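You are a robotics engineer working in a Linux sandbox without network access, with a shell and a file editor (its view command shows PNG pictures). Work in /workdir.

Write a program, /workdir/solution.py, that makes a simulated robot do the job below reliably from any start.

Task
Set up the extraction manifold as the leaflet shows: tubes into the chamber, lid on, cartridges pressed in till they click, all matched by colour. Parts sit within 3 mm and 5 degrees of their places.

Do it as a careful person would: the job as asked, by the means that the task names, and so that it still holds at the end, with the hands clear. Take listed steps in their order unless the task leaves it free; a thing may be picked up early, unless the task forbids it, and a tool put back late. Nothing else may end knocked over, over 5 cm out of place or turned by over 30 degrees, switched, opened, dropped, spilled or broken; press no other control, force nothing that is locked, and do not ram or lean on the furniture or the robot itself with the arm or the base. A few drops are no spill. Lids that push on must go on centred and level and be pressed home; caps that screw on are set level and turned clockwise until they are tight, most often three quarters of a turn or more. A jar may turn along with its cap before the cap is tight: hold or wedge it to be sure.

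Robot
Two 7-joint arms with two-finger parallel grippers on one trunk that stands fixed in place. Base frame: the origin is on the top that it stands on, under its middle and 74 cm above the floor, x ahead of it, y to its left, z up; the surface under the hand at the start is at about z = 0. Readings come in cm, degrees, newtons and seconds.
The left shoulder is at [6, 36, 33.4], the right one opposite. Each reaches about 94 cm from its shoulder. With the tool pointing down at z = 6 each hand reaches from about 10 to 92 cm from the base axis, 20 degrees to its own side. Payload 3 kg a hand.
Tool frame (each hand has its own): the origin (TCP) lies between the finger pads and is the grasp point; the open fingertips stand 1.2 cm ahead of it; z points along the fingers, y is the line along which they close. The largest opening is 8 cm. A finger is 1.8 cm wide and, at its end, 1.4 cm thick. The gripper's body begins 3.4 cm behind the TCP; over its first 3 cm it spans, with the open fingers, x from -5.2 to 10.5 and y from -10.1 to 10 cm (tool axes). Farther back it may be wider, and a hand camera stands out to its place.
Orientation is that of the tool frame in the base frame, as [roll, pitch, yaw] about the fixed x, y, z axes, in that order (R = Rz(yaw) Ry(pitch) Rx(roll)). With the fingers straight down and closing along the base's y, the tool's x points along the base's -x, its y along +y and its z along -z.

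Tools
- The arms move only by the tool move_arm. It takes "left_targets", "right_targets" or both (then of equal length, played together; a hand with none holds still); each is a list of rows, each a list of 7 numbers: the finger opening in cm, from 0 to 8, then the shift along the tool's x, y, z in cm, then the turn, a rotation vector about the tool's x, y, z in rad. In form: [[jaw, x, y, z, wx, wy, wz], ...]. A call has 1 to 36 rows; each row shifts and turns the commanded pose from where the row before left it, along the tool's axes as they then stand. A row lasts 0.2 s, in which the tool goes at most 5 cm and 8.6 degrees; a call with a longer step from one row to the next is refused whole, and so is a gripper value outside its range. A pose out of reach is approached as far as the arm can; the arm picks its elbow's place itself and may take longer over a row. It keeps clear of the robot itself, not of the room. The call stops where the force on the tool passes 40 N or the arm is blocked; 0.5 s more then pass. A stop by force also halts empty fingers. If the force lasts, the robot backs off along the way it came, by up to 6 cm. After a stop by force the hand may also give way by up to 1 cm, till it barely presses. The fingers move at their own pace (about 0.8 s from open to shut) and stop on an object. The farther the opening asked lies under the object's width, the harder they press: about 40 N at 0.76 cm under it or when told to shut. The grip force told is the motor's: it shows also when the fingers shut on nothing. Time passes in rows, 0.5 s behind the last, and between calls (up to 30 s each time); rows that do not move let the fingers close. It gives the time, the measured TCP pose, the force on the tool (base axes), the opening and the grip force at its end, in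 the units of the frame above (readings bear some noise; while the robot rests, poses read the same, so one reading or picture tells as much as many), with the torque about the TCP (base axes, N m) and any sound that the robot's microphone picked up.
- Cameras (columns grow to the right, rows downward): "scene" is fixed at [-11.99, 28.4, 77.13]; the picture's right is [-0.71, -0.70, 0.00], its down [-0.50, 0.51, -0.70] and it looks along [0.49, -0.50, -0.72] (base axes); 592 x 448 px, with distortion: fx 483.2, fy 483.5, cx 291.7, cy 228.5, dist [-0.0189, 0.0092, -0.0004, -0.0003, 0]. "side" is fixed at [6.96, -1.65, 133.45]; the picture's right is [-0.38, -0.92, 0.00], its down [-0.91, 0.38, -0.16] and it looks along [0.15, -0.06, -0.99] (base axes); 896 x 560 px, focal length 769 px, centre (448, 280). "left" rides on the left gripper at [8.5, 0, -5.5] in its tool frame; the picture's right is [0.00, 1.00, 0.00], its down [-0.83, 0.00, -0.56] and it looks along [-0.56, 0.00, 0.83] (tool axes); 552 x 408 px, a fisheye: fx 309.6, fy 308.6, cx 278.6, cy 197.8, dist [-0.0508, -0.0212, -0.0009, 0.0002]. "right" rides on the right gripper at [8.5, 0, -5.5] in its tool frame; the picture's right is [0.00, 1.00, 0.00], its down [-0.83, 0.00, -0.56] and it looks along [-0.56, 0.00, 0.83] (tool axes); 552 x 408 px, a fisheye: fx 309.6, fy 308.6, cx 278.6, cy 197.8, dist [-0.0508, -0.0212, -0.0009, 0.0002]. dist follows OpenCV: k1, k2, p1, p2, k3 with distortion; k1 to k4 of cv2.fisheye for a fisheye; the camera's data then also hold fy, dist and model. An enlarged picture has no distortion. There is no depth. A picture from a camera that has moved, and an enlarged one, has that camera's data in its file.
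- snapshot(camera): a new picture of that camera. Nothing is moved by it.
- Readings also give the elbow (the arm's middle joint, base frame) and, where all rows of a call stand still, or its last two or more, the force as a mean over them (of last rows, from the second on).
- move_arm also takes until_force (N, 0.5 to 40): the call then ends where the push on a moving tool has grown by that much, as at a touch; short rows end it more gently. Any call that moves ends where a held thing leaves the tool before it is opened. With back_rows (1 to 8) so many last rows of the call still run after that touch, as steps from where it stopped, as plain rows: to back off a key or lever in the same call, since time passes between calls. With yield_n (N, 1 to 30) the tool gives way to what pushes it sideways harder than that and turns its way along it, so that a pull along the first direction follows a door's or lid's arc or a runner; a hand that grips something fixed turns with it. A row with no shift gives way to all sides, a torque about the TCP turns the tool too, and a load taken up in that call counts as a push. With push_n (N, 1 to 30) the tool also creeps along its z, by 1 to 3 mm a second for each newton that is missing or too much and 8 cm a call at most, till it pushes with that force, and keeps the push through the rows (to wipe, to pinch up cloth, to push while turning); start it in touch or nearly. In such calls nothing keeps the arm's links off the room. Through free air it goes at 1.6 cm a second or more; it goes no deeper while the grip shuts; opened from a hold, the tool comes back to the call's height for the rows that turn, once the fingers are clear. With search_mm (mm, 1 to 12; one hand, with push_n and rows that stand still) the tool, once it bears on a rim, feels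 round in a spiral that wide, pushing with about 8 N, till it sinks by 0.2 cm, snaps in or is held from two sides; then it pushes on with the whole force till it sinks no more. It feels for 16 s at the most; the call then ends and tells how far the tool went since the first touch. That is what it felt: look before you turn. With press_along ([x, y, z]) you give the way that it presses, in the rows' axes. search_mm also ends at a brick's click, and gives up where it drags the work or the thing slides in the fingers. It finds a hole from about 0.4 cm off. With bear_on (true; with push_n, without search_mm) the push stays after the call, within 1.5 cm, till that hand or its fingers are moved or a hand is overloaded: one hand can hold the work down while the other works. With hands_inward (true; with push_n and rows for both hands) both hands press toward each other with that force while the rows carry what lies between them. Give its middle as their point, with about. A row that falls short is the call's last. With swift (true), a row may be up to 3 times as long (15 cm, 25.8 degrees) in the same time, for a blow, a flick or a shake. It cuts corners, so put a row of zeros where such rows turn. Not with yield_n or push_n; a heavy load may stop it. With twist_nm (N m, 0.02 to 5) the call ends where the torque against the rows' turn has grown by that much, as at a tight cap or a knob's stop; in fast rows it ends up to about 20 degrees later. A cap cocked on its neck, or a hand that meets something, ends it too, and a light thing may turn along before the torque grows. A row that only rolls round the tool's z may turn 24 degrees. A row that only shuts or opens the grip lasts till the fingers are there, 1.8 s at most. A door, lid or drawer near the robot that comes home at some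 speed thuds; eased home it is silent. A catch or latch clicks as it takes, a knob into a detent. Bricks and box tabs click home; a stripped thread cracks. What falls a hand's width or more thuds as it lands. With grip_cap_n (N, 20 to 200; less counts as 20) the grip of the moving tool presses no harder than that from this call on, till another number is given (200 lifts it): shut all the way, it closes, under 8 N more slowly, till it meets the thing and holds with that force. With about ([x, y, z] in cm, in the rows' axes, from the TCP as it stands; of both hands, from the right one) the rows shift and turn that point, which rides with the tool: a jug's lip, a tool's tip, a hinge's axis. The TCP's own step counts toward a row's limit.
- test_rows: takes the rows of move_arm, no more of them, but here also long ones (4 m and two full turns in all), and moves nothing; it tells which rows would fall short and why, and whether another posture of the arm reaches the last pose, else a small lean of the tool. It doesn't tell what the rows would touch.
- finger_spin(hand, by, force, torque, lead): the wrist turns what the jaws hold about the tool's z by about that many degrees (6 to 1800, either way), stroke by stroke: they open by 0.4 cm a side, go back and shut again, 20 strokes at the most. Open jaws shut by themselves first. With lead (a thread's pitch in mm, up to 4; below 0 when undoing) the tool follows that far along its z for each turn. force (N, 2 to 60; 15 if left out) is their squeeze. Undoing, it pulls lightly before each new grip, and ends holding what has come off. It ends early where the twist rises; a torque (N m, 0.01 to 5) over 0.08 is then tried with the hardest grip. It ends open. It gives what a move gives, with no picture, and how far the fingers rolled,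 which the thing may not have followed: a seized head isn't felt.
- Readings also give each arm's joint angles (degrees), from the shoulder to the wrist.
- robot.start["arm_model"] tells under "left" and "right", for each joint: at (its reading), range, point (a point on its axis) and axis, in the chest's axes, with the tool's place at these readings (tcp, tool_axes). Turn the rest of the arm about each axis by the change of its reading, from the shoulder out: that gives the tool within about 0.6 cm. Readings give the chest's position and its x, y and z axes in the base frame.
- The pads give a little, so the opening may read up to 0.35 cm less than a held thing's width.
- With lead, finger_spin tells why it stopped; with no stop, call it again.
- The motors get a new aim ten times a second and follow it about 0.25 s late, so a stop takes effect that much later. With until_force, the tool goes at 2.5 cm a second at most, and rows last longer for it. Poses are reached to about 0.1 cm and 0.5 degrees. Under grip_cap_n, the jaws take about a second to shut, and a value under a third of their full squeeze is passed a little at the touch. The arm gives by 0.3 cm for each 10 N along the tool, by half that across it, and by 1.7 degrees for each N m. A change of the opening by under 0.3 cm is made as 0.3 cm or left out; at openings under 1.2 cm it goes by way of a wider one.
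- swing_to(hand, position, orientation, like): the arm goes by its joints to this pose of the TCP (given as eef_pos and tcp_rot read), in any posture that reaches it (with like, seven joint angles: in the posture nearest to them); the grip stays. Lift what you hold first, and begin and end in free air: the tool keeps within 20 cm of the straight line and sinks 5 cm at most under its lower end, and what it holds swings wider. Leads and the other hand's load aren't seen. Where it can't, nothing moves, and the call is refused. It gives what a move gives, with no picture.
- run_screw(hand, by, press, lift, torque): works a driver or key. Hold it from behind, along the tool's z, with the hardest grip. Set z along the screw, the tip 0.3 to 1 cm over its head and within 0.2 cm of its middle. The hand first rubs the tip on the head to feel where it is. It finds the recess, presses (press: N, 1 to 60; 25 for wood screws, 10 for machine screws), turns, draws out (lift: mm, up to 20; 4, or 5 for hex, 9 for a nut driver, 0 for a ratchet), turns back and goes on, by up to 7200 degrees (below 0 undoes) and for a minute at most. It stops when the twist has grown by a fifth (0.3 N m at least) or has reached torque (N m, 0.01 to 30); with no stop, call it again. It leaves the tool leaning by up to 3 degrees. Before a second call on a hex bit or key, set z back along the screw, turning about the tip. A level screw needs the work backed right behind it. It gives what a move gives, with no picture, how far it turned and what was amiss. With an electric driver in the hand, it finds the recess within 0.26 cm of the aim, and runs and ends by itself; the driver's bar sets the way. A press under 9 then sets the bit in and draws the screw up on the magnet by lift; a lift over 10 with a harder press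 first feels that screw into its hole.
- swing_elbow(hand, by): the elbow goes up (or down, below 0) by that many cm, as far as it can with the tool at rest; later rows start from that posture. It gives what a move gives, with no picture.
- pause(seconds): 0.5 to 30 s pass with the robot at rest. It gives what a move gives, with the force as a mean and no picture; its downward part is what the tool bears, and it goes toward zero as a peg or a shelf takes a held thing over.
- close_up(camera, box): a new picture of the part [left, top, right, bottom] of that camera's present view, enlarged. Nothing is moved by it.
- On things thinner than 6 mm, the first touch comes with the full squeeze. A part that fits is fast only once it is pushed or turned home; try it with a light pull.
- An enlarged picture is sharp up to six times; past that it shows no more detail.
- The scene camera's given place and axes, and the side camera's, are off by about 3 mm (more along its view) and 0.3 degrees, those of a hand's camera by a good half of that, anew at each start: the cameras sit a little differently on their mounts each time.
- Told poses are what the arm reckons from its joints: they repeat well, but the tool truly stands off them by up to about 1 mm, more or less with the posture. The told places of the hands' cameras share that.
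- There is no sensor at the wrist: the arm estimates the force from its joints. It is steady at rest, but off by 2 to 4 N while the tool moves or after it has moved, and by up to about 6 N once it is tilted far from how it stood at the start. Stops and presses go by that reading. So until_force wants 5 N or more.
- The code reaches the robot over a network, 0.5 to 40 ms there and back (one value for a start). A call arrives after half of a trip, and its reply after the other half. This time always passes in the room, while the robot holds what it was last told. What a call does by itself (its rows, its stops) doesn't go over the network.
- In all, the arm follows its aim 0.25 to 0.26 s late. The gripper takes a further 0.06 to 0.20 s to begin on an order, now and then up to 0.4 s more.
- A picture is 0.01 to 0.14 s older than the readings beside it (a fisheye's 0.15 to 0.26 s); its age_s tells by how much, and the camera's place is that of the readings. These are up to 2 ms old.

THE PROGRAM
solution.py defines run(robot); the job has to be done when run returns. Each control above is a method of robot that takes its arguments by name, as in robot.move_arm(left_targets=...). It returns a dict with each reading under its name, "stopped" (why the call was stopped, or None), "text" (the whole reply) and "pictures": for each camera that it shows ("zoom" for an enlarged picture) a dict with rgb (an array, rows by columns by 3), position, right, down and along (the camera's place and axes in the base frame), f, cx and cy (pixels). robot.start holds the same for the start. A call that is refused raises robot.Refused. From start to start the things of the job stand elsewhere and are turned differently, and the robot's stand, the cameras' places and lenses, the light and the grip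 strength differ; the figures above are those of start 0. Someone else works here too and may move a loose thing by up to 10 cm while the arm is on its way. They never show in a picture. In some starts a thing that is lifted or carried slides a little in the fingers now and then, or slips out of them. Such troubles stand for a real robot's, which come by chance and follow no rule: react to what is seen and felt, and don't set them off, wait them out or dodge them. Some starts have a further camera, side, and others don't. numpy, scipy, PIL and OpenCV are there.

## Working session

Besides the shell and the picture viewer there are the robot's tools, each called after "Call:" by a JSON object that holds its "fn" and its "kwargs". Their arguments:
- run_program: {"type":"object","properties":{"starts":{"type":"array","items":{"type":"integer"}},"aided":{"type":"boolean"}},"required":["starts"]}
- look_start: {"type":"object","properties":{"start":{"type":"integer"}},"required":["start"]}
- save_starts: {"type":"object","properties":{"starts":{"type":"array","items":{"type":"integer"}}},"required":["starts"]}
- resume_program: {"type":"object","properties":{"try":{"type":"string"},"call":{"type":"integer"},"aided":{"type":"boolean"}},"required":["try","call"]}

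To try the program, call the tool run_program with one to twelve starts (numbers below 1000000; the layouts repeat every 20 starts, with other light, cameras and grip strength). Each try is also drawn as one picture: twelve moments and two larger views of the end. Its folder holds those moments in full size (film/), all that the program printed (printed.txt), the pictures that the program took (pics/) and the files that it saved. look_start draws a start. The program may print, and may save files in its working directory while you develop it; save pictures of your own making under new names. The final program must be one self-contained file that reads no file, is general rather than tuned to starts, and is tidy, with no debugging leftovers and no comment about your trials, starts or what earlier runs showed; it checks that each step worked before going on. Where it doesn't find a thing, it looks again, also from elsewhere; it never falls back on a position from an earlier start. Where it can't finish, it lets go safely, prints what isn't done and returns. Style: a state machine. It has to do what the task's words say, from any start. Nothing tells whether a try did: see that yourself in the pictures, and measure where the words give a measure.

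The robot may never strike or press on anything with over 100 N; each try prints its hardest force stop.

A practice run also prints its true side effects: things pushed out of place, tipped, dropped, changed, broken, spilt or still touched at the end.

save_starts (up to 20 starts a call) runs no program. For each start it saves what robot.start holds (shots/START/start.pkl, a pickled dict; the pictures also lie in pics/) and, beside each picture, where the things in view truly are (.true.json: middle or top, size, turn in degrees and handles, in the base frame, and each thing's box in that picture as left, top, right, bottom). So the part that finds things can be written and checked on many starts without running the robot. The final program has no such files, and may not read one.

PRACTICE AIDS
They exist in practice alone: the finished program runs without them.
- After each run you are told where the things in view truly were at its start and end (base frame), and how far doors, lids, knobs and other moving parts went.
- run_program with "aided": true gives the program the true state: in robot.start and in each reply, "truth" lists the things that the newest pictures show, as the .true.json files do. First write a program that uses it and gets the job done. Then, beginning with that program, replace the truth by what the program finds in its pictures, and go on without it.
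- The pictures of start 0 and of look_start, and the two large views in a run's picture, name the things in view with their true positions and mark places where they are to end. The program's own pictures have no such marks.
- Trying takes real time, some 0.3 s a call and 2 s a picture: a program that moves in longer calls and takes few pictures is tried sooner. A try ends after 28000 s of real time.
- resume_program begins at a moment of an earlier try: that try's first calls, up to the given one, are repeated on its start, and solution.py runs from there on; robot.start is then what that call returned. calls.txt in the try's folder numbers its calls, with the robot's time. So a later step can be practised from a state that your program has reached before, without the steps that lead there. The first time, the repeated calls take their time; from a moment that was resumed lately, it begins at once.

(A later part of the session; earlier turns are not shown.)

```bash
cd /workdir && wc -l src/*.py && cat src/i_plans.py
```

```text
   99 src/a_geometry.py
   84 src/b_arm.py
  101 src/c_solids.py
  189 src/d_pictures.py
  228 src/e_things.py
  142 src/f_search.py
  202 src/g_hands.py
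  138 src/h_bench.py
  251 src/i_plans.py
  102 src/j_pilot.py
  349 src/k_job.py
 1885 total


# --------------------------------------------------------------------------- planning

LEANS = (0, 10, -10, 20, -20, 30, -30, -40)
RUN_UP, HEADROOM, STAND_OFF = 2.5, 2.0, 6.0
REGRIP_COST, SKEW_COST = 7.0, 9.0
SKEWS = (20, 3.6, (1.0, 2.1, 3.2, 4.3, 5.4)), (40, 4.8, (1.7, 2.7, 3.7, 4.7)), (55, 6.6, (2.6, 3.8))

Pick = collections.namedtuple('Pick', 'arm part grip opening width regrip')


def cheapest(options, surcharge=lambda option: 0):
    """The cheapest of the (cost, option) pairs, once the options' surcharges are added."""
    best = np.inf, None
    for cost, option in sorted(options, key=lambda pair: pair[0]):
        if cost >= best[0]:
            break
        cost += surcharge(option)
        if cost < best[0]:
            best = cost, option
    return best


def crowding(skins, poses, solids):
    """A cost that grows as the skins, at these poses, come near to the solids."""
    rooms = {}
    for skin, pose in itertools.product(skins, poses):
        points = apply(pose, skin)
        for solid in near(solids, points, 1.0):
            rooms[solid] = min(rooms.get(solid, 1.0), solid.distance(points).min())
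            if rooms[solid] < 0.05:
                return np.inf
    return sum(0.4 / room - 0.4 for room in rooms.values())


def leaning(lean):
    return (lean / 16) ** 2


def from_the_top(grip):
    return grip[2, 2] < -0.7


def lying_grips(rod):
    """Cost, grip, opening and width of the ways to take a lying rod from above."""
    above = np.degrees(np.arctan2(-rod.pose[2, 1], -rod.pose[2, 0]))
    for roll, side, back in itertools.product(range(-30, 31, 10), (1, -1), (0.5, 0.65, 0.8)):
        spun = turn('z', above + roll + 90 - 90 * side)
        cost = leaning(roll) + 20 * (back - 0.5) ** 2
        for depth, tilt, opening in itertools.product(
                (1.2, 1.8, 2.4, 3.0, 3.7, 4.2, 4.8, 5.4, 5.9), (75, 90, 105), (2.8, 2.3)):
            grip = drawn_back(spun @ pointing_down((0, 0, -depth), 0, side * tilt), back)
            more = leaning(tilt - 90) / 2 + min(1.0, (depth - 4.6) ** 2 / 2) + 2 * (2.8 - opening)
            yield cost + more, grip, opening, rod.WIDTH
        endways = spun @ pointing_down((0, 0, -rod.LENGTH / 2), 0, side * 90) @ turn('z', 90)
        yield cost + 3, drawn_back(endways, back), 8.0, rod.LENGTH


def skewed_grips(rod, obstacles):
    """Likewise for a rod in a tight place: the pads come down askew and swing it round."""
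    for (skew, opening, depths), way in itertools.product(SKEWS, (1, -1)):
        for point in (apply(rod.pose, [0, 0, -depth]) for depth in depths):
            swung = flat(*point, way * skew) @ shift(*-point) @ rod.pose
            if clearance(apply(raised(swung, 1.0), rod.skin), obstacles) < 0:
                continue
            for side, lean in itertools.product((90, -90), (0, 15, -15, 30, -30, -45)):
                tool = pointing_down(point + 0.6 * UP, yaw_of(swung @ turn('y', side)), lean)
                cost = SKEW_COST + leaning(skew / 2) + leaning(lean / 2)
                yield cost, inv(rod.pose) @ tool, opening, rod.WIDTH


class Planner:
    """Chooses which hand takes a part and how, and how it is handed over and put in."""

    def __init__(self, bench, arms):
        self.bench, self.arms = bench, arms
        self.shunned = []

    def shun(self, arm, tool):
        """Notes a pose that went badly, so that others are preferred."""
        self.shunned.append((arm, tool))

    def other(self, arm):
        return self.arms[1 - self.arms.index(arm)]

    def aloft(self, pose, skin):
        """The pose raised so far that the skin passes over all loose things."""
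        lowest = apply(pose, skin)[:, 2].min()
        return raised(pose, max(0.0, self.bench.deck() + HEADROOM - lowest))

    def strain(self, arm, tool, lift):
        """How awkward it is to reach a pose from that far above."""
        posture, strain = arm.kinematics.solve(tool)
        if posture is not None:
            housing = arm.kinematics.chain(posture)[2]
            strain += crowding([WRIST_SKIN], [housing], self.bench.bodies())
        for height in (lift / 2, lift):
            if strain < np.inf:
                strain = max(strain, arm.kinematics.solve(raised(tool, height))[1])
        for other, pose in self.shunned:
            if other is arm and np.hypot(*(pose - tool)[:2, 3]) < 3:
                strain += 1 + 1.5 * (tilt_between(pose, tool) < 6) + 3 * (gap(pose, tool)[1] < 20)
        return strain

    def taking(self, pick, obstacles):
        """The cost of bringing the hand to a part, shutting it and lifting."""
        tool = pick.part.pose @ pick.grip
        start = drawn_back(tool, RUN_UP)
        way_in = [tool, drawn_back(tool, RUN_UP / 2), *(raised(start, z) for z in (0, 3, 7))]
        cost = crowding([finger_skin(pick.opening), PALM_SKIN], way_in, obstacles)
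        if cost < np.inf:
            cost += crowding([finger_skin(pick.width)], [tool, raised(tool, 2)], obstacles) / 3
        if cost < np.inf:
            cost += self.strain(pick.arm, tool, self.bench.deck() + HEADROOM + 7 - tool[2, 3])
        return cost

    def placing(self, arm, part, held):
        """The cost of putting a held part in, and the best spin of it about its own axis."""
        seat = self.bench.seat(part)
        obstacles = self.bench.obstacles(part)
        lift = self.bench.deck() + HEADROOM - apply(seat, part.skin)[:, 2].min()

        def surcharge(spin):
            tool = seat @ turn('z', spin) @ inv(held)
            cost = crowding([finger_skin(part.OPEN_TO_LEAVE), PALM_SKIN],
                            [raised(tool, z) for z in (0, 1, 3)], obstacles)
            along_the_row = unit(tool[:2, 0]) @ seat[:2, 0]
            cost += 4 * along_the_row ** 4 * isinstance(part, Cartridge)
            return cost + self.strain(arm, tool, lift) if cost < np.inf else cost

        def detour(spin):
            return gap(arm.pose, seat @ turn('z', spin) @ inv(held))[1] / 200 * (arm.part is part)

        return cheapest([(detour(spin), spin) for spin in part.SPINS], surcharge)

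    def direct(self, arm, part):
        """The best way for one hand to take a part from the top and put it in."""
        best, obstacles = (np.inf, None), self.bench.obstacles(part)
        for lean in LEANS:
            for grip in part.top_grips(lean) if leaning(lean) < best[0] else ():
                cost = leaning(lean) + 0.3 * arm.parked + self.placing(arm, part, inv(grip))[0]
                picks = [(cost + more, Pick(arm, part, turn('z', spin) @ grip, opening, part.WIDTH,
                                            False))
                         for more, opening in ((0, part.OPEN_TO_TAKE), (5, part.OPEN_TO_LEAVE))
                         for spin in part.SPINS]
                picks = [pair for pair in picks if pair[0] < best[0]]
                best = cheapest([best, cheapest(picks, lambda pick: self.taking(pick, obstacles))])
        return best

    def receiving(self, arm, rod):
        """The cost and the grip with which a hand best takes a rod over and puts it in."""
        options = [(leaning(lean), grip) for lean in LEANS for grip in rod.top_grips(lean)]
        return cheapest(options, lambda grip: self.placing(arm, rod, inv(grip))[0])

    def meeting(self, giver, rod, held, grip):
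        """The cost of handing a rod over, and the giver's and the taker's poses for it."""
        taker = self.other(giver)
        giving_hand = PALM + finger_solids(rod.WIDTH)
        offsets = [held @ turn('z', spin) @ grip for spin in range(0, 360, 30)]
        offsets = [(crowding([finger_skin(rod.OPEN_TO_TAKE), finger_skin(rod.WIDTH), PALM_SKIN],
                             [offset, drawn_back(offset, RUN_UP)], giving_hand), offset)
                   for offset in offsets]
        if min(cost for cost, _ in offsets) == np.inf:
            return np.inf, None
        height, side = self.bench.deck() + HEADROOM + 7, np.sign(held[0, 2])
        options = []
        for x, y, yaw, slant in itertools.product((27, 35), (-9, 0, 9), (-30, 0, 30), (30, 45, 60)):
            giving = pointing_down((x, y, height), yaw + 90 * side * giver.side, -side * slant)
            options.append((self.openness(giver, giving), giving))
        meetings = []
        for cost, giving in sorted(options, key=lambda pair: pair[0])[:8]:
            cost, taking = cheapest([(cost + more, giving @ offset) for more, offset in offsets],
                                    lambda pose: self.openness(taker, pose))
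            meetings.append((cost, (giving, taking)))
        return cheapest(meetings)

    def openness(self, arm, tool):
        """The strain of working at a pose in free air; endless where things are near."""
        poses = tool, drawn_back(tool, STAND_OFF)
        strain = max(arm.kinematics.solve(pose)[1] for pose in poses)
        points = np.vstack([apply(pose, PALM_SKIN) for pose in poses])
        clear = strain < np.inf and clearance(points, self.bench.obstacles()) > HEADROOM
        return strain if clear else np.inf

    def lying(self, rod):
        """The best way to take a lying rod: to hand it over, or else to regrip it elsewhere."""
        obstacles = near(self.bench.obstacles(rod), rod.pose[None, :3, 3], 22)
        receiving = {arm: self.receiving(self.other(arm), rod) for arm in self.arms}

        @functools.cache
        def onward(arm, depth, tilt):
            cost, grip = receiving[arm]
            held = inv(drawn_back(pointing_down((0, 0, -depth), 0, tilt), 0.6))
            return cost + self.meeting(arm, rod, held, grip)[0] if cost < np.inf else cost

        def surcharge(pick):
            cost = self.taking(pick, obstacles)
            if cost == np.inf or pick.regrip:
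                return cost
            mouth = inv(pick.grip)[:3, 2]
            tilt = np.degrees(np.arctan2(-mouth[0], -mouth[2]))
            return cost + onward(pick.arm, round(-pick.grip[2, 3] * 2) / 2, round(tilt))

        options, grips = [], [*lying_grips(rod), *skewed_grips(rod, obstacles)]
        for (cost, grip, opening, width), arm in itertools.product(grips, self.arms):
            options.append((cost + REGRIP_COST, Pick(arm, rod, grip, opening, width, True)))
            if opening < rod.OPEN_TO_TAKE and grip[2, 3] < -3.3:
                options.append((cost, Pick(arm, rod, grip, opening, width, False)))
        return cheapest(options, surcharge)

    def pick(self, part):
        """The cost of the best way to fetch a part, and that way."""
        if part.pose[2, 2] > 0.8:
            return cheapest([self.direct(arm, part) for arm in self.arms])
        return self.lying(part) if isinstance(part, Rod) else (np.inf, None)

    def viewpoint(self, part):
        """A hand and a pose from which a part's seat is seen well, across the row."""
        seat, skin = self.bench.seat(part), hand_skin(8.0)
        options = []
        for arm, side, off in itertools.product(self.arms, (90, -90), (0, 20, -20, 40, -40)):
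            pose = self.aloft(pointing_down(seat[:3, 3], yaw_of(seat) + side + off), skin)
            cost = leaning(off / 2) + 3 * arm.parked + gap(arm.pose, pose)[1] / 120
            cost += crowding([skin], [pose], self.bench.leaflet.body())
            options.append((cost + arm.kinematics.solve(pose)[1], (arm, pose)))
        return cheapest(options)[1]

    def clear_spot(self, arm):
        """A tool pose at which the held part touches the bench, with room to take it anew."""
        attitude, skin = np.eye(4), arm.skin()
        if from_the_top(inv(arm.held)):
            attitude[:3, :3] = arm.held[:3, :3].T
        else:
            attitude[:3, :3] = Rotation.align_vectors(
                [[1, 0, 0], UP], [arm.held[:3, 2], -UP], [1000, 1])[0].as_matrix()
            anew = pointing_down(apply(attitude @ arm.held, [0, 0, -4.6]) + 0.6 * UP)
            skin = np.vstack([skin, apply(inv(attitude) @ anew, hand_skin(arm.part.OPEN_TO_TAKE))])
        height = -apply(attitude, arm.skin())[:, 2].min()
        obstacles = self.bench.obstacles(arm.part)[1:]
        places = np.array(list(itertools.product(range(18, 43, 2), range(-42, 43, 2))))
        order = np.argsort(np.linalg.norm(places - arm.pose[:2, 3], axis=1) + abs(places[:, 1]) / 2)
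        for room in (2.0, 1.0):
            for x, y in places[order]:
                if clearance(np.array([x, y, 0.5]), obstacles, 5) < room + 1.5:
                    continue
                for tool in (flat(x, y, height, yaw) @ attitude for yaw in range(0, 360, 30)):
                    if (clearance(apply(tool, skin), obstacles) > room
                            and self.strain(arm, tool, self.bench.deck() + HEADROOM) < 2):
                        return tool
        return None
```

```bash
cd /workdir && cat src/k_job.py
```

```text
# --------------------------------------------------------------------------- the job

State = enum.Enum('State', 'PREPARE SURVEY CHOOSE INSPECT FETCH SET_DOWN HAND_OVER ALIGN LOWER '
                           'FEEL PRESS LIFT_OFF LET_GO CHECK RECOVER GIVE_UP FINISH END')
SETBACKS_A_PART, SETBACKS_IN_ALL = 7, 24
SWINGS = sorted(itertools.product(range(-4, 5), (-1, 0, 1)),  # pitch and roll, the least first
                key=lambda swing: np.hypot(swing[0] / 1.8, swing[1]))
PRESSES = (20, 1.0), (30, 1.5), (36, 3.0)  # force, and how far past the seat the hand aims


class Job:
    """The state machine. Each state is a method that gives the next state or raises Trouble."""

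    def __init__(self, robot):
        readings = dict(robot.start)
        self.arms = [Arm(robot, hand, readings) for hand in ('right', 'left')]
        self.bench = Bench()
        self.planner = Planner(self.bench, self.arms)
        self.pilot = Pilot(self.bench, self.planner)
        self.arm = self.part = self.pick = self.spin = None
        self.pictures, self.presses, self.in_doubt = [], [], True
        self.rounds = itertools.cycle(SURVEY_ROUNDS)
        self.setbacks, self.entries = collections.Counter(), collections.Counter()
        self.attempt = 0

    def run(self):
        state = State.PREPARE
        while state is not State.END:
            self.entries[state, self.part] += 1
            self.attempt = self.entries[state, self.part]
            try:
                state = getattr(self, state.name.lower())()
            except Exception as trouble:
                print(f'{state.name.lower()}: {trouble}')
                state = self.after_trouble(state, trouble)
        left = [part.name for part in self.bench.parts if part not in self.bench.done]
        print('Not done: ' + ', '.join(left) + '.' if left else 'The manifold is set up.')

    def after_trouble(self, state, trouble):
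        if state in (State.GIVE_UP, State.FINISH):
            return State(state.value + 1)
        if isinstance(trouble, OutOfReach):
            self.planner.shun(trouble.arm, trouble.pose)
        self.in_doubt |= not isinstance(trouble, OutOfReach)
        self.setbacks[self.part] += 1
        spent = (self.setbacks[self.part] > SETBACKS_A_PART
                 or sum(self.setbacks.values()) > SETBACKS_IN_ALL)
        return State.GIVE_UP if spent else State.RECOVER

    @property
    def loaded(self):
        return next((arm for arm in self.arms if arm.part is not None), None)

    def prepare(self):
        """Both hands go up and out of the way."""
        for arm in self.arms:
            arm.follow([raised(arm.pose, max(0.0, 48 - arm.pose[2, 3]))])
        for arm in sorted(self.arms, key=lambda arm: -arm.side * arm.pose[1, 3]):
            self.pilot.park(arm)
        return State.SURVEY

    def survey(self):
        """Looks over the whole bench, and again from elsewhere while something is missing."""
        bench, loaded, pictures = self.bench, self.loaded, []
        for _ in SURVEY_ROUNDS:
            view = next(self.rounds)
            for arm in [loaded] if loaded else sorted(self.arms, key=lambda arm: arm.parked):
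                pictures += self.pilot.overview(arm, *view)
            if bench.read(pictures, loaded and loaded.part):
                break
        else:
            bench.decoys.clear()
        if bench.lost:
            raise Trouble('the chamber is not found')
        self.in_doubt = False
        return State.CHOOSE

    def choose(self):
        """Goes on with what is held, or plans the easiest part of the step that is due."""
        if self.loaded:
            self.arm = self.loaded
            if from_the_top(inv(self.arm.held)):
                return State.ALIGN
            return State.SET_DOWN if self.pick.regrip else State.HAND_OVER
        due = self.bench.due()
        if not due:
            return State.FINISH
        found = [part for part in due if part.pose is not None]
        for part in found:
            if self.bench.in_place(part):
                self.part = part
                return State.CHECK
        for group in ([part for part in found if part.pose[2, 2] > 0.8], found):
            self.pick = cheapest([self.planner.pick(part) for part in group])[1]
            if self.pick is not None:
                self.arm, self.part = self.pick.arm, self.pick.part
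                return State.INSPECT
        self.part = due[0]
        raise Trouble(f'the {found[0].name} cannot be reached' if found
                      else f'the {due[0].name} is not found')

    def confirm(self, thing, pictures, within):
        """Measures a thing anew; it has to be about where it was."""
        before = apply(thing.pose, thing.MIDDLE)
        if (not self.bench.locate(thing, pictures)
                or np.linalg.norm(apply(thing.pose, thing.MIDDLE) - before) > within):
            raise Unseen(f'the {thing.name} is not where it was')

    def inspect(self):
        """Measures the part from close by, and for a lying one also what lies round it."""
        bench, part = self.bench, self.part
        lying = not from_the_top(self.pick.grip)
        hover = self.planner.aloft(drawn_back(part.pose @ self.pick.grip, RUN_UP), hand_skin(8.0))
        self.pictures = self.pilot.two_views(self.arm, hover, apply(part.pose, part.skin),
                                             4.0 if lying else 1.5)
        if not (bench.locate(part, self.pictures) or lying and bench.search(part, self.pictures)):
            if lying:
                bench.decoys[part].append(cylinder(4, 0, 3, *apply(part.pose, part.MIDDLE)[:2]))
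            raise Trouble(f'the {part.name} is not where it was')
        if bench.in_place(part):
            return State.CHECK
        if lying:
            for thing in (bench.tray, *bench.due()):
                if thing is not part and thing.pose is not None:
                    bench.locate(thing, self.pictures)
            self.pick = self.planner.pick(part)[1]
            if self.pick is None:
                raise Trouble(f'the {part.name} cannot be reached')
            self.arm = self.pick.arm
        return State.FETCH

    def fetch(self):
        """Comes down on the part, looks once more, takes it and lifts it."""
        arm, part, grip, opening, width, _ = self.pick
        tool = part.pose @ grip
        start = raised(drawn_back(tool, RUN_UP), 1.0)
        self.pilot.travel(arm, self.planner.aloft(start, hand_skin(opening)), opening)
        arm.rehearse(start, drawn_back(tool, RUN_UP), tool)
        try:
            arm.creep(start)
            picture = arm.look(apply(part.pose, part.skin))
            if self.attempt % 3:
                self.confirm(part, [picture], 0.6)
            self.confirm(part, self.pictures + [picture], 0.6)
            tool = part.pose @ grip
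            arm.creep(drawn_back(tool, RUN_UP), tool)
            arm.grasp(part, width)
        except Trouble:
            self.planner.shun(arm, tool)
            raise
        if isinstance(part, Cartridge) and self.bench.in_place(part, 1.0):
            self.presses = list(PRESSES)
            return State.PRESS
        arm.follow([raised(arm.pose, 3.0)], 0.6)
        self.pilot.rise(arm)
        return State.CHOOSE

    def set_down(self):
        """Lays what is held on a clear part of the bench."""
        arm = self.loaded
        tool = self.planner.clear_spot(arm)
        if tool is None:
            raise Trouble(f'there is no room to put the {arm.part.name} down')
        self.pilot.travel(arm, self.planner.aloft(tool, arm.skin()))
        arm.creep(raised(tool, 1.2))
        arm.press(1.8, 5, 0.1)
        arm.release(min(8.0, arm.width + 1.4))
        arm.creep(raised(arm.pose, 3.0))
        if self.attempt > 4:
            raise Trouble(f'no good grip on the {self.part.name} is found')
        return State.CHOOSE

    def hand_over(self):
        """The other hand takes the rod from the top, as it has to be held to go in."""
        giver, taker, rod = self.arm, self.planner.other(self.arm), self.part
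        grip = self.planner.receiving(taker, rod)[1]
        poses = None if grip is None else self.planner.meeting(giver, rod, giver.held, grip)[1]
        if poses is None or self.attempt % 3 == 0:
            return State.SET_DOWN
        giving, taking = poses
        grip = inv(giving @ giver.held) @ taking
        self.pilot.travel(giver, giving)
        self.pilot.travel(taker, drawn_back(taking, STAND_OFF), rod.OPEN_TO_TAKE, alone=False)
        pictures = []
        for arm, other, back in ((giver, taker, None), (taker, giver, None), (taker, giver, 3.2)):
            if back is not None:
                self.measure_offered(rod, pictures, (0.3, 0.15, 0.3, 1, 4, 1))
                taker.creep(drawn_back(rod.pose @ grip, back))
            pictures.append(arm.look(apply(rod.pose, rod.skin)))
            pictures[-1].blockers += other.body()
        self.measure_offered(rod, pictures[1:], (0.15, 0.15, 0.15, 1, 1, 1))
        taker.creep(drawn_back(rod.pose @ grip, RUN_UP), rod.pose @ grip)
        taker.grasp(rod, rod.WIDTH)
        giver.release(rod.OPEN_TO_TAKE)
        giver.follow([drawn_back(giver.pose, STAND_OFF)], 1.0)
        return State.CHOOSE

    def measure_offered(self, rod, pictures, slack):
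        pose, share, hits = fit(rod, rod.pose, pictures, slack, reach=0.7)
        if not rod.agrees(pose, share, hits, pictures):
            raise Trouble(f'the {rod.name} is not seen in the other hand')
        rod.pose = pose

    def aim(self, height):
        """The tool's pose that holds the part this high over its seat."""
        seat = self.bench.seat(self.part)
        return raised(seat @ turn('z', self.spin) @ inv(self.arm.held), height)

    def sight(self, within):
        """Measures the held part and the manifold in one picture."""
        arm, part, base = self.arm, self.part, self.bench.base()
        picture = arm.look(np.vstack([apply(thing.pose, thing.skin) for thing in (part, base)]))
        arm.refit(picture, self.bench.chamber.screens())
        self.confirm(base, [picture], within)

    def align(self):
        """Carries the part to the manifold and lines it up just over its seat."""
        arm, part = self.arm, self.part
        self.spin = self.planner.placing(arm, part, arm.held)[1]
        if self.spin is None or self.attempt % 6 == 0:
            return State.SET_DOWN
        self.pilot.travel(arm, self.planner.aloft(self.aim(part.VANTAGE), arm.skin()))
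        self.sight(1.0)
        arm.rehearse(self.aim(0))
        arm.creep(self.aim(arm.part.pose[2, 3] - self.bench.seat(part)[2, 3]), self.aim(part.POISE))
        for _ in range(3):
            if part is self.bench.lid:
                arm.refit(arm.look(apply(part.pose, part.skin)))
            else:
                self.sight(0.4)
            seat = self.bench.seat(part)
            foot = apply(inv(seat) @ part.pose, part.FOOT)
            if np.hypot(*foot[:2]) < part.TOLERANCE and tilt_between(part.pose, seat) < part.SKEW:
                break
            arm.creep(self.aim(part.POISE + 0.3), self.aim(part.POISE))
        return State.FEEL if isinstance(part, Cartridge) else State.LOWER

    def height(self):
        return self.part.pose[2, 3] - self.bench.seat(self.part)[2, 3]

    def lower(self):
        """Lowers a tube or the lid until it touches, and pushes it down the rest of the way."""
        arm, part = self.arm, self.part
        if not arm.press(self.height() + 0.9, 6, 0.2)['stopped'] or self.height() > part.ENTERED:
            return State.LIFT_OFF
        if part is self.bench.lid or self.height() > 0.15:
            arm.press(self.height() + 1.2, part.PUSH, 0.1)
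        return State.LET_GO if self.height() < part.SEATED else State.LIFT_OFF

    def tap(self, pose):
        """Sets the cartridge's tip down lightly under a pose; gives the height where it stops."""
        lifted = raised(self.arm.pose, 0.25)
        over = raised(pose, lifted[2, 3] - pose[2, 3])
        self.arm.follow([lifted, over, over], 0.5)
        self.arm.press(self.height() + 0.3, 10, 0.07)
        return self.height()

    def feel(self):
        """Taps the rim of the port, then swings the tip about its middle till it sinks in."""
        arm, poised = self.arm, self.arm.pose
        arm.clicked, self.presses = False, list(PRESSES)
        rim = self.tap(poised @ shift(0, 0.42, 0))
        for pitch, roll in SWINGS if 0.62 < rim < 1.1 else ():
            sunk = rim - self.tap(poised @ turn('y', pitch) @ turn('x', roll))
            if arm.clicked or sunk > 0.15:
                return State.PRESS
            if sunk < -0.2:
                break
        return State.LET_GO if arm.clicked else State.LIFT_OFF

    def press(self):
        """Rights the cartridge about its tip and presses it, harder each time, till it clicks.

        A tip that has entered the port sticks there, and drawing it back would lift the lid.
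        """
        arm, part, deep = self.arm, self.part, self.height() < 0.15
        if arm.clicked:
            return State.LET_GO
        with contextlib.suppress(Unseen):
            self.sight(0.4)
        port = apply(self.bench.seat(part), part.FOOT) + self.height() * UP
        if deep and np.linalg.norm(apply(part.pose, part.FOOT) - port) > 0.55:
            return State.LIFT_OFF
        if not self.presses:
            return State.LET_GO if self.bench.in_place(part, 0.7) else State.LIFT_OFF
        tilt = np.cross(unit(part.pose[:3, 3] - port), UP)
        if np.linalg.norm(tilt) > 0.015 and 0.25 < self.height() < 0.75:
            arm.follow([shift(*port) @ twist(np.r_[0, 0, 0, tilt]) @ shift(*-port) @ arm.pose])
        force, further = self.presses.pop(0)
        arm.press(self.height() + further, force, 0.07)
        return State.PRESS

    def lift_off(self):
        """Lifts a part that has missed its seat, to line it up anew."""
        self.arm.follow([raised(self.arm.pose, 1.0 + max(0.0, -self.height()))], 0.5)
        if self.attempt % 3 == 0:
            raise Trouble(f'the {self.part.name} does not go in')
        return State.ALIGN

    def let_go(self):
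        self.arm.release(self.part.OPEN_TO_LEAVE)
        self.bench.placed.add(self.part)
        self.arm.creep(raised(self.arm.pose, 3.5))
        return State.CHECK

    def check(self):
        """Looks whether the part sits in its place now that the hand has let go."""
        bench, part, base = self.bench, self.part, self.bench.base()
        view = self.planner.viewpoint(part)
        if view is None:
            raise Trouble(f'the {part.name} cannot be looked at')
        points = np.vstack([apply(thing.pose, thing.skin) for thing in (part, base)])
        pictures = self.pilot.two_views(*view, points)
        if part is not bench.lid:
            self.confirm(base, pictures, 1.0)
        part.pose, share, hits = fit(part, bench.seat(part), pictures, (0.3, 0.3, 0.3, 3, 3, 1),
                                     bench.occluders(part))
        if not (part.agrees(part.pose, 1.2 * share, hits, pictures) and bench.in_place(part)):
            raise Trouble(f'the {part.name} does not sit in its place')
        bench.done.add(part)
        bench.put(part, part.pose if part is bench.lid else bench.seat(part))
        return State.CHOOSE

    def recover(self):
        """Draws the hands clear, so that the bench can be looked over again."""
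        for arm in sorted(self.arms, key=lambda arm: arm.part is not None):
            if not arm.parked:
                if arm.part is None:
                    arm.follow([drawn_back(arm.pose, 3.5)], 1.0)
                self.pilot.park(arm)
        return State.SURVEY if self.in_doubt else State.CHOOSE

    def give_up(self):
        self.recover()
        if self.loaded:
            self.set_down()
        return State.FINISH

    def finish(self):
        for arm in self.arms:
            if arm.part is None:
                self.pilot.park(arm)
        return State.END


def run(robot):
    Job(robot).run()
```

```bash
cd /workdir && cat src/a_geometry.py src/b_arm.py src/c_solids.py src/d_pictures.py
```

```text
"""Sets up the extraction manifold: tubes into the chamber, lid on, cartridges clicked in.

Everything is found with the two hand cameras, by fitting the outlines of the parts to the
pictures. Lengths are in cm, angles in degrees, poses are 4 x 4 matrices.
"""
import collections
import contextlib
import enum
import functools
import itertools

import cv2
import numpy as np
from scipy.ndimage import gaussian_filter1d
from scipy.spatial.transform import Rotation

# --------------------------------------------------------------------------- geometry

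UP = np.array([0.0, 0.0, 1.0])


def turn(axis, angle):
    """Rotation about one axis; an array of angles gives an array of poses."""
    a = np.radians(np.asarray(angle, float))
    i, j, k = {'x': (0, 1, 2), 'y': (1, 2, 0), 'z': (2, 0, 1)}[axis]
    pose = np.zeros(a.shape + (4, 4))
    pose[..., i, i] = pose[..., 3, 3] = 1
    pose[..., j, j] = pose[..., k, k] = np.cos(a)
    pose[..., k, j] = np.sin(a)
    pose[..., j, k] = -np.sin(a)
    return pose


def shift(x, y, z):
    pose = np.eye(4)
    pose[:3, 3] = x, y, z
    return pose


def inv(pose):
    return np.linalg.inv(pose)


def apply(pose, points):
    return np.asarray(points, float) @ pose[:3, :3].T + pose[:3, 3]


def unit(v):
    return v / (np.linalg.norm(v, axis=-1, keepdims=True) + 1e-12)


def twist(step):
    """The pose made of a shift and a rotation vector."""
    pose = shift(*step[:3])
    pose[:3, :3] = Rotation.from_rotvec(step[3:]).as_matrix()
    return pose


def step_between(a, b):
    """Shift and rotation vector that lead from a to b, in the axes of a."""
    d = inv(a) @ b
    return np.r_[d[:3, 3], Rotation.from_matrix(d[:3, :3]).as_rotvec()]


def gap(a, b):
    """Distance and angle between two poses."""
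    step = step_between(a, b)
    return np.linalg.norm(step[:3]), np.degrees(np.linalg.norm(step[3:]))


def blend(a, b, t):
    return a @ twist(step_between(a, b) * t)


def flat(x, y, z, yaw):
    return shift(x, y, z) @ turn('z', yaw)


def yaw_of(pose):
    return np.degrees(np.arctan2(pose[1, 0], pose[0, 0]))


def pointing_down(point, yaw=0.0, lean=0.0):
    """A tool pose; at yaw 0 its camera is toward -x, and a lean lowers the camera's side."""
    return flat(*point, yaw) @ turn('y', 180 - lean)


def raised(pose, height):
    return shift(0, 0, height) @ pose


def drawn_back(pose, distance):
    return pose @ shift(0, 0, -distance)


def tilt_between(a, b):
    """The angle between the z axes of two poses."""
    return np.degrees(np.arccos(np.clip(a[:3, 2] @ b[:3, 2], -1, 1)))


# --------------------------------------------------------------------------- the arms

UPPER_ARM = np.array([8.25, 0.0, 31.6])
FOREARM = np.array([-8.25, 0.0, 38.4])
WRIST_TO_TOOL = np.array([-8.8, 0.0, 20.7])
RESTING = np.array([-25.0, -30.0, 0.0, 105.0, 0.0, 95.0, 0.0])


class Kinematics:
    """Forward and inverse kinematics of one arm."""

    def __init__(self, start, hand):
        model = start['arm_model'][hand]
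        self.side = 1 if hand == 'left' else -1
        self.signs = np.where(np.arange(7) % 2, 1, -self.side)
        self.shoulder = np.add(start['chest position'], model['point'][0])
        self.low, self.high = np.array(model['range']).T

    @staticmethod
    def upper_arm(q):
        return turn('z', q[..., 0]) @ turn('y', q[..., 1]) @ turn('z', q[..., 2])

    def chain(self, joints):
        """The tool's pose, the elbow's place, and the pose of the wrist's housing."""
        q = np.asarray(joints) * self.signs
        upper = self.upper_arm(q)
        fore = upper @ turn('y', q[..., 3])
        rolled = fore @ turn('z', q[..., 4])
        hand = rolled @ turn('y', q[..., 5])
        elbow = self.shoulder + upper[..., :3, :3] @ UPPER_ARM
        wrist = elbow + fore[..., :3, :3] @ FOREARM
        pose, housing = hand @ turn('z', q[..., 6]), rolled @ turn('x', 90 * self.side)
        pose[..., :3, 3] = wrist + hand[..., :3, :3] @ WRIST_TO_TOOL
        housing[..., :3, 3] = wrist
        return pose, elbow, housing

    def postures(self, pose):
        """All sets of joint angles for a pose, sampled along the last joint."""
        q7 = np.arange(self.low[6], self.high[6], 1.0) * self.signs[6]
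        hand = (pose @ turn('z', -q7))[:, :3, :3]
        reach = pose[:3, 3] - hand @ WRIST_TO_TOOL - self.shoulder
        a, b = np.linalg.norm(UPPER_ARM), np.linalg.norm(FOREARM)
        bend = ((reach ** 2).sum(1) - a * a - b * b) / (2 * a * b)
        straight = np.arctan2(*UPPER_ARM[::2]) - np.arctan2(*FOREARM[::2])
        q4 = np.degrees(straight + np.arccos(np.clip(bend, -1, 1)))
        in_fore = turn('y', -q4)[:, :3, :3] @ UPPER_ARM + FOREARM
        in_hand = np.einsum('nji,nj->ni', hand, reach)
        sine = -in_hand[:, 1] / in_fore[:, 0]
        ok = (np.abs(bend) < 1) & (np.abs(sine) < 1)
        hand, q4, q7, in_fore, in_hand = hand[ok], q4[ok], q7[ok], in_fore[ok], in_hand[ok]
        roll = np.degrees(np.arcsin(sine[ok]))
        found = []
        for q5 in (roll, (360 - roll) % 360 - 180):
            q6 = np.degrees(np.arctan2(in_fore[:, 0] * np.cos(np.radians(q5)), in_fore[:, 2])
                            - np.arctan2(in_hand[:, 0], in_hand[:, 2]))
            q6 = (q6 + 107) % 360 - 107
            upper = hand @ (turn('y', -q6) @ turn('z', -q5) @ turn('y', -q4))[:, :3, :3]
            for s in (1, -1):
                q1 = np.degrees(np.arctan2(s * upper[:, 1, 2], s * upper[:, 0, 2]))
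                q2 = s * np.degrees(np.arccos(np.clip(upper[:, 2, 2], -1, 1)))
                q3 = np.degrees(np.arctan2(s * upper[:, 2, 1], -s * upper[:, 2, 0]))
                found.append(np.stack([q1, q2, q3, q4, q5, q6, q7], 1) * self.signs)
        found = np.vstack(found)
        return found[((found > self.low) & (found < self.high)).all(1)]

    def strain(self, q):
        """How awkward a posture is: twisted, near a joint's end or nearly stretched out."""
        room = np.minimum(q - self.low, self.high - q)
        room[..., 3] = np.minimum(room[..., 3], (q[..., 3] - 30) / 1.5)
        tight = (np.maximum(0, 1 - room / 18) ** 2).sum(-1)
        elbow = self.shoulder + self.upper_arm(q * self.signs)[..., :3, :3] @ UPPER_ARM
        barred = (room.min(-1) < 3) | (np.abs(q[..., 4]) > 110) | (self.side * elbow[..., 1] < 5)
        return (q[..., 2] / 45) ** 2 + (q[..., 4] / 110) ** 2 + 4 * tight + 100 * barred

    def solve(self, pose, near=None):
        """The easiest posture for a pose and its strain, which grows across the trunk too."""
        q = self.postures(pose)
        strain = self.strain(q) + (max(0.0, -self.side * pose[1, 3] - 8) / 20) ** 2
        q, strain = q[strain < 6], strain[strain < 6]
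        if not len(q):
            return None, np.inf
        best = np.argmin(strain if near is None else strain + (((q - near) / 200) ** 2).sum(1))
        return q[best], strain[best]


# --------------------------------------------------------------------------- solids

class Solid:
    """A box, or with a radius a cylinder along its z."""

    def __init__(self, pose, half, radius=0.0):
        self.pose, self.back, self.half, self.radius = pose, inv(pose), np.array(half), radius
        self.extent = self.half + [radius, radius, 0]
        span = np.abs(pose[:3, :3]) @ self.extent
        self.low, self.high = pose[:3, 3] - span, pose[:3, 3] + span

    def moved(self, pose):
        return Solid(pose @ self.pose, self.half, self.radius)

    def own_distance(self, local):
        q = np.abs(local) - self.half
        across = (np.hypot(np.maximum(q[..., 0], 0), np.maximum(q[..., 1], 0))
                  + np.minimum(np.maximum(q[..., 0], q[..., 1]), 0) - self.radius)
        return (np.hypot(np.maximum(across, 0), np.maximum(q[..., 2], 0))
                + np.minimum(np.maximum(across, q[..., 2]), 0))

    def distance(self, points):
        return self.own_distance(apply(self.back, points))

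    def hides(self, eye, points, margin=0.0):
        """Which of the points lie behind this solid, seen from the eye."""
        origin = apply(self.back, eye)
        ray = apply(self.back, points) - origin + 1e-9
        ends = (np.array([-1, 1])[:, None, None] * (self.extent + margin) - origin) / ray
        enter, leave = np.maximum(ends.min(0).max(1), 0), np.minimum(ends.max(0).min(1), 1)
        hit = enter < leave
        if self.radius and hit.any():
            nearest = -(ray[:, :2] @ origin[:2]) / (ray[:, :2] ** 2).sum(1)
            spot = origin[:2] + np.clip(nearest, enter, leave)[:, None] * ray[:, :2]
            hit &= np.hypot(*spot.T) < self.radius + margin
        return hit

    def skin(self, spacing):
        """Points all over the surface."""
        axes = [np.linspace(-e, e, int(np.ceil(2 * e / spacing)) + 1) for e in self.extent]
        grid = np.stack(np.meshgrid(*axes), -1).reshape(-1, 3)
        grid = grid[np.isclose(np.abs(grid), self.extent).any(1)]
        if self.radius:
            grid[:, :2] /= np.maximum(1, np.hypot(*grid[:, :2].T) / self.radius)[:, None]
        return apply(self.pose, grid)


def box(x, y, z):
    """A box by its spans along the three axes."""
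    spans = np.array([x, y, z], float)
    return Solid(shift(*spans.mean(1)), np.ptp(spans, axis=1) / 2)


def cylinder(radius, low, high, x=0.0, y=0.0):
    return Solid(shift(x, y, (low + high) / 2), (0, 0, (high - low) / 2), radius)


def placed(solids, pose):
    return [solid.moved(pose) for solid in solids]


def near(solids, points, margin):
    """The solids that may come within the margin of the points."""
    low, high = points.min(0) - margin, points.max(0) + margin
    return [solid for solid in solids if (solid.low < high).all() and (solid.high > low).all()]


def clearance(points, solids, enough=3.0):
    """The least distance from the points to the solids, as far as it is under 'enough'."""
    points = np.atleast_2d(points)
    return min([enough] + [solid.distance(points).min() for solid in near(solids, points, enough)])


def finger_solids(opening):
    solids = []
    for side in (1, -1):
        finger = shift(0, side * opening / 2, 0) @ turn('z', 90 - 90 * side)
        slope = shift(0, 1.42, -0.3) @ turn('x', 30)
        solids += placed([box((-0.9, 0.9), (0, 1.42), (-0.55, 1.2)),
                          box((-1.0, 1.0), (-0.8, 0), (-3.4, 0)).moved(slope)], finger)
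    return solids


PALM = [box((-2.5, 2.5), (-10.1, 10.1), (-11.5, -3.4)),
        box((-5.3, -2.4), (-1.8, 1.8), (-8.6, -4.2)),
        box((2.4, 10.7), (-1.8, 1.8), (-9.6, -4.1)),
        cylinder(4.8, -24, -11.5),
        box((-3, 3), (0, 9.2), (-15.5, -11.5))]
PALM_SKIN = np.vstack([solid.skin(1.3 if solid.pose[2, 3] > -10 else 2.5) for solid in PALM])
WRIST_SKIN = cylinder(6.0, -5.5, 13).skin(1.5)


@functools.cache
def finger_skin(opening):
    return np.vstack([solid.skin(0.45) for solid in finger_solids(opening)])


def hand_skin(opening):
    return np.vstack([PALM_SKIN, finger_skin(round(opening, 1))])


# --------------------------------------------------------------------------- pictures

COLOURS = ('blue', 'green', 'yellow', 'red')
TINTS = {'blue': (-0.3, -0.7, 1.0), 'green': (-0.7, 1.0, -0.3), 'yellow': (0.5, 0.5, -1.0),
         'red': (1.0, -0.7, -0.3), 'mint': (-2.0, 2.0, 0.0), 'light': (0.5, 0.5, 0.5),
         'dark': (-0.5, -0.5, -0.5), 'slate': (-1.2, -0.4, 0.8), 'any': (0.6, 0.6, 0.6)}
HUES = {'blue': (206, 240), 'green': (108, 155), 'yellow': (30, 58), 'red': (350, 378)}
FAINTEST = {'blue': 40, 'green': 22, 'yellow': 34, 'red': 38}


def edges(points, tangents, outward, tint):
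    """Points of an outline; the tint is stronger on their inner side, 'any' on either."""
    columns = np.broadcast_arrays(points, tangents, outward, np.array(TINTS[tint]))
    return np.c_[np.hstack(columns), np.full(len(points), tint == 'any')]


def line(a, b, outward, tint, count=8):
    along_it = ((np.arange(count) + 0.5) / count)[:, None]
    return edges(a + along_it * np.subtract(b, a), np.subtract(b, a), outward, tint)


def arc(centre, radius, tint, outward=(1, 0), middle=0.0, half=np.pi, count=24):
    """Part of a level circle; outward is given as (away from the centre, up)."""
    count = int(round(count * half / np.pi))
    angles = middle + half * (2 * np.arange(count) + 1 - count) / max(count, 1)
    spokes = np.stack([np.cos(angles), np.sin(angles), 0 * angles], 1)
    return edges(centre + radius * spokes, np.cross(UP, spokes),
                 outward[0] * spokes + outward[1] * UP, tint)


def frame(x, y, z, tint, outward=1, count=14):
    """A level rectangle by its half sizes."""
    corners = np.array([[x, y, z], [-x, y, z], [-x, -y, z], [x, -y, z]])
    return np.vstack([line(a, b, outward * (a + b) * [1, 1, 0], tint, count)
                      for a, b in zip(corners, np.roll(corners, 1, 0))])


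class Barrel:
    """The lines that an upright cylinder shows to an eye."""

    def __init__(self, eye, radius, x=0.0):
        self.radius, self.foot = radius, np.array([x, 0.0, 0.0])
        self.facing = np.arctan2(eye[1], eye[0] - x)
        self.half = np.arccos(min(1.0, radius / (np.hypot(eye[0] - x, eye[1]) + 1e-9)))

    def sides(self, low, high, tint, count=6):
        spokes = [np.array([np.cos(a), np.sin(a), 0]) for a in
                  (self.facing - self.half, self.facing + self.half)]
        return np.vstack([line(self.foot + self.radius * s + low * UP,
                               self.foot + self.radius * s + high * UP, s, tint,
                               count * (self.half > 0.3)) for s in spokes])

    def front(self, z, up, tint):
        return arc(self.foot + z * UP, self.radius, tint, (0, up), self.facing, 0.85 * self.half)

    def rear(self, z, up, tint):
        return arc(self.foot + z * UP, self.radius, tint, (0, up), self.facing + np.pi,
                   np.pi - 1.1 * self.half)


class Picture:
    """An enlarged, white-balanced picture with the camera's pose and what blocks its view."""

    def __init__(self, data, pose, gains, blockers=()):
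        self.rgb = data['rgb'].astype(np.float32) * np.float32(gains)
        self.pose, self.back, self.eye = pose, inv(pose), pose[:3, 3]
        self.focal, self.centre = data['f'], np.array([data['cx'], data['cy']]) - 0.5
        self.blockers = list(blockers)
        self.patches = functools.cache(self.find_patches)

    def project(self, points):
        local = apply(self.back, points)
        return self.centre + self.focal * local[..., :2] / np.maximum(local[..., 2:], 1e-3)

    def rays(self, pixels):
        local = np.c_[(pixels - self.centre) / self.focal, np.ones(len(pixels))]
        return unit(local @ self.pose[:3, :3].T)

    def on_level(self, pixels, height):
        rays = self.rays(pixels)
        return self.eye + rays * (height - self.eye[2]) / np.minimum(rays[:, 2:], -1e-3)

    def shows(self, points, solids=()):
        pixels = self.project(points)
        shown = ((pixels > 4) & (pixels < np.array(self.rgb.shape[1::-1]) - 5)).all(1)
        for solid in [*self.blockers, *solids]:
            if shown.any():
                shown[shown] = ~solid.hides(self.eye, points[shown], 0.04)
        return shown

    def colour_at(self, points):
        pixels = self.project(points).astype(np.float32)
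        return cv2.remap(self.rgb, pixels[..., 0], pixels[..., 1], cv2.INTER_LINEAR,
                         borderMode=cv2.BORDER_REPLICATE)

    def find_patches(self, colour):
        """The middles of the patches of one colour."""
        hue, saturation, value = cv2.split(cv2.cvtColor(
            cv2.GaussianBlur(self.rgb, (0, 0), 1.0), cv2.COLOR_RGB2HSV))
        first, last = HUES[colour]
        chroma = saturation * value * ((hue - first) % 360 < last - first)
        found = []
        for least in FAINTEST[colour] * np.array([1, 1.6, 2.3]):
            mask = (chroma > least).astype(np.uint8)
            _, _, stats, middles = cv2.connectedComponentsWithStats(mask)
            area = stats[1:, cv2.CC_STAT_AREA] / self.focal ** 2
            found.append(middles[1:][(area > 1e-4) & (area < 0.1)])
        return np.vstack(found)

    def trace(self, thing, pose, solids):
        """The visible points of a thing's outline, the direction across it, and its tints."""
        rows = thing.outline(apply(inv(pose), self.eye))
        points = apply(pose, rows[:, :3])
        across = unit(np.cross(points - self.eye, rows[:, 3:6] @ pose[:3, :3].T))
        across *= np.sign((across * (rows[:, 6:9] @ pose[:3, :3].T)).sum(1))[:, None]
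        shown = self.shows(points, solids)
        return points[shown], across[shown], rows[shown, 9:12], rows[shown, 12] > 0

    def profiles(self, trace, offsets):
        points, across, tints, _ = trace
        colours = self.colour_at(points[:, None] + offsets[..., None] * across[:, None])
        return (colours * tints[:, None]).sum(-1)

    def match(self, trace, reach):
        """Offsets from an outline to the best edges, their strength, and cm to a pixel."""
        grain = np.linalg.norm(trace[0] - self.eye, axis=1) / self.focal
        steps = np.linspace(-1, 1, 25)
        reach = np.maximum(reach, 5 * grain)
        fall = -4 * gaussian_filter1d(self.profiles(trace, reach[:, None] * steps), 1.6, order=1,
                                      mode='nearest')
        fall = np.where(trace[3][:, None], np.abs(fall), fall)
        peaks = (fall[:, 1:-1] >= fall[:, :-2]) & (fall[:, 1:-1] >= fall[:, 2:])
        best = 1 + np.argmax(peaks * fall[:, 1:-1] * (1 - 0.6 * steps[1:-1] ** 2), 1)
        before, peak, after = (fall[np.arange(len(best)), best + i] for i in (-1, 0, 1))
        between = np.clip((before - after) / np.minimum(before - 2 * peak + after, -1e-6), -1, 1)
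        strength = np.clip((peak * peaks.any(1) - 4) / 14, 0, 1)
        return reach * (steps[best] + between / 24), strength, reach, grain


def contrast(thing, pose, pictures):
    """A quick measure of how well a thing at this pose agrees with the pictures' colours."""
    total = 0.0
    for picture in pictures:
        trace = picture.trace(thing, pose, ())
        if len(trace[0]):
            inner, outer = picture.profiles(trace, np.array([[-0.22, 0.22]])).T
            step = np.where(trace[3], 0.5 * np.abs(inner - outer), inner - outer)
            total += (np.clip(step / 40, -1, 1) - 0.1).sum()
    return total


def fit(thing, guess, pictures, slack, solids=(), reach=0.5):
    """Lays a thing's outline on the edges in the pictures.

    The slack tells how far off the guess may be, along and about its own axes. Gives the
    pose, the share of the visible outline that lies on edges, and that number of points.
    """
    prior = np.diag(1 / np.r_[slack[:3], np.radians(slack[3:])] ** 2)
    views = []
    for picture in pictures:
        points = picture.trace(thing, guess, ())[0]
        if len(points):
            views.append((picture, [solid for solid in solids
                                    if solid.hides(picture.eye, points[::4], 1.0).any()]))
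    pose, hits, count = guess, 0.0, 0
    for span in reach * np.array([1, 0.7, 0.4, 0.2, 0.1, 0.05]):
        found = []
        for picture, in_the_way in views:
            trace = picture.trace(thing, pose, in_the_way)
            if len(trace[0]):
                found.append(np.column_stack([*trace[:2], *picture.match(trace, span)]))
        if not found:
            return guess, 0.0, 0.0
        found = np.vstack(found)
        points, across = apply(inv(pose), found[:, :3]), found[:, 3:6] @ pose[:3, :3]
        offset, strength, width, grain = found[:, 6:].T
        slope = np.c_[across, np.cross(points, across)]
        drift, step = step_between(guess, pose), np.zeros(6)
        for softness in (0.6, 0.4, 0.25, 0.25):
            miss = (offset - slope @ step) / (softness * width)
            weight = strength / (1 + miss ** 2) ** 2 / (0.3 * width + 0.01) ** 2
            step = np.linalg.solve(slope.T * weight @ slope + prior,
                                   slope.T * weight @ offset - prior @ drift)
        pose = pose @ twist(step)
        hits = (strength / (1 + ((offset - slope @ step) / (1.2 * grain + 0.02)) ** 4)).sum()
        count = len(offset)
    return pose, hits / count, hits
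```

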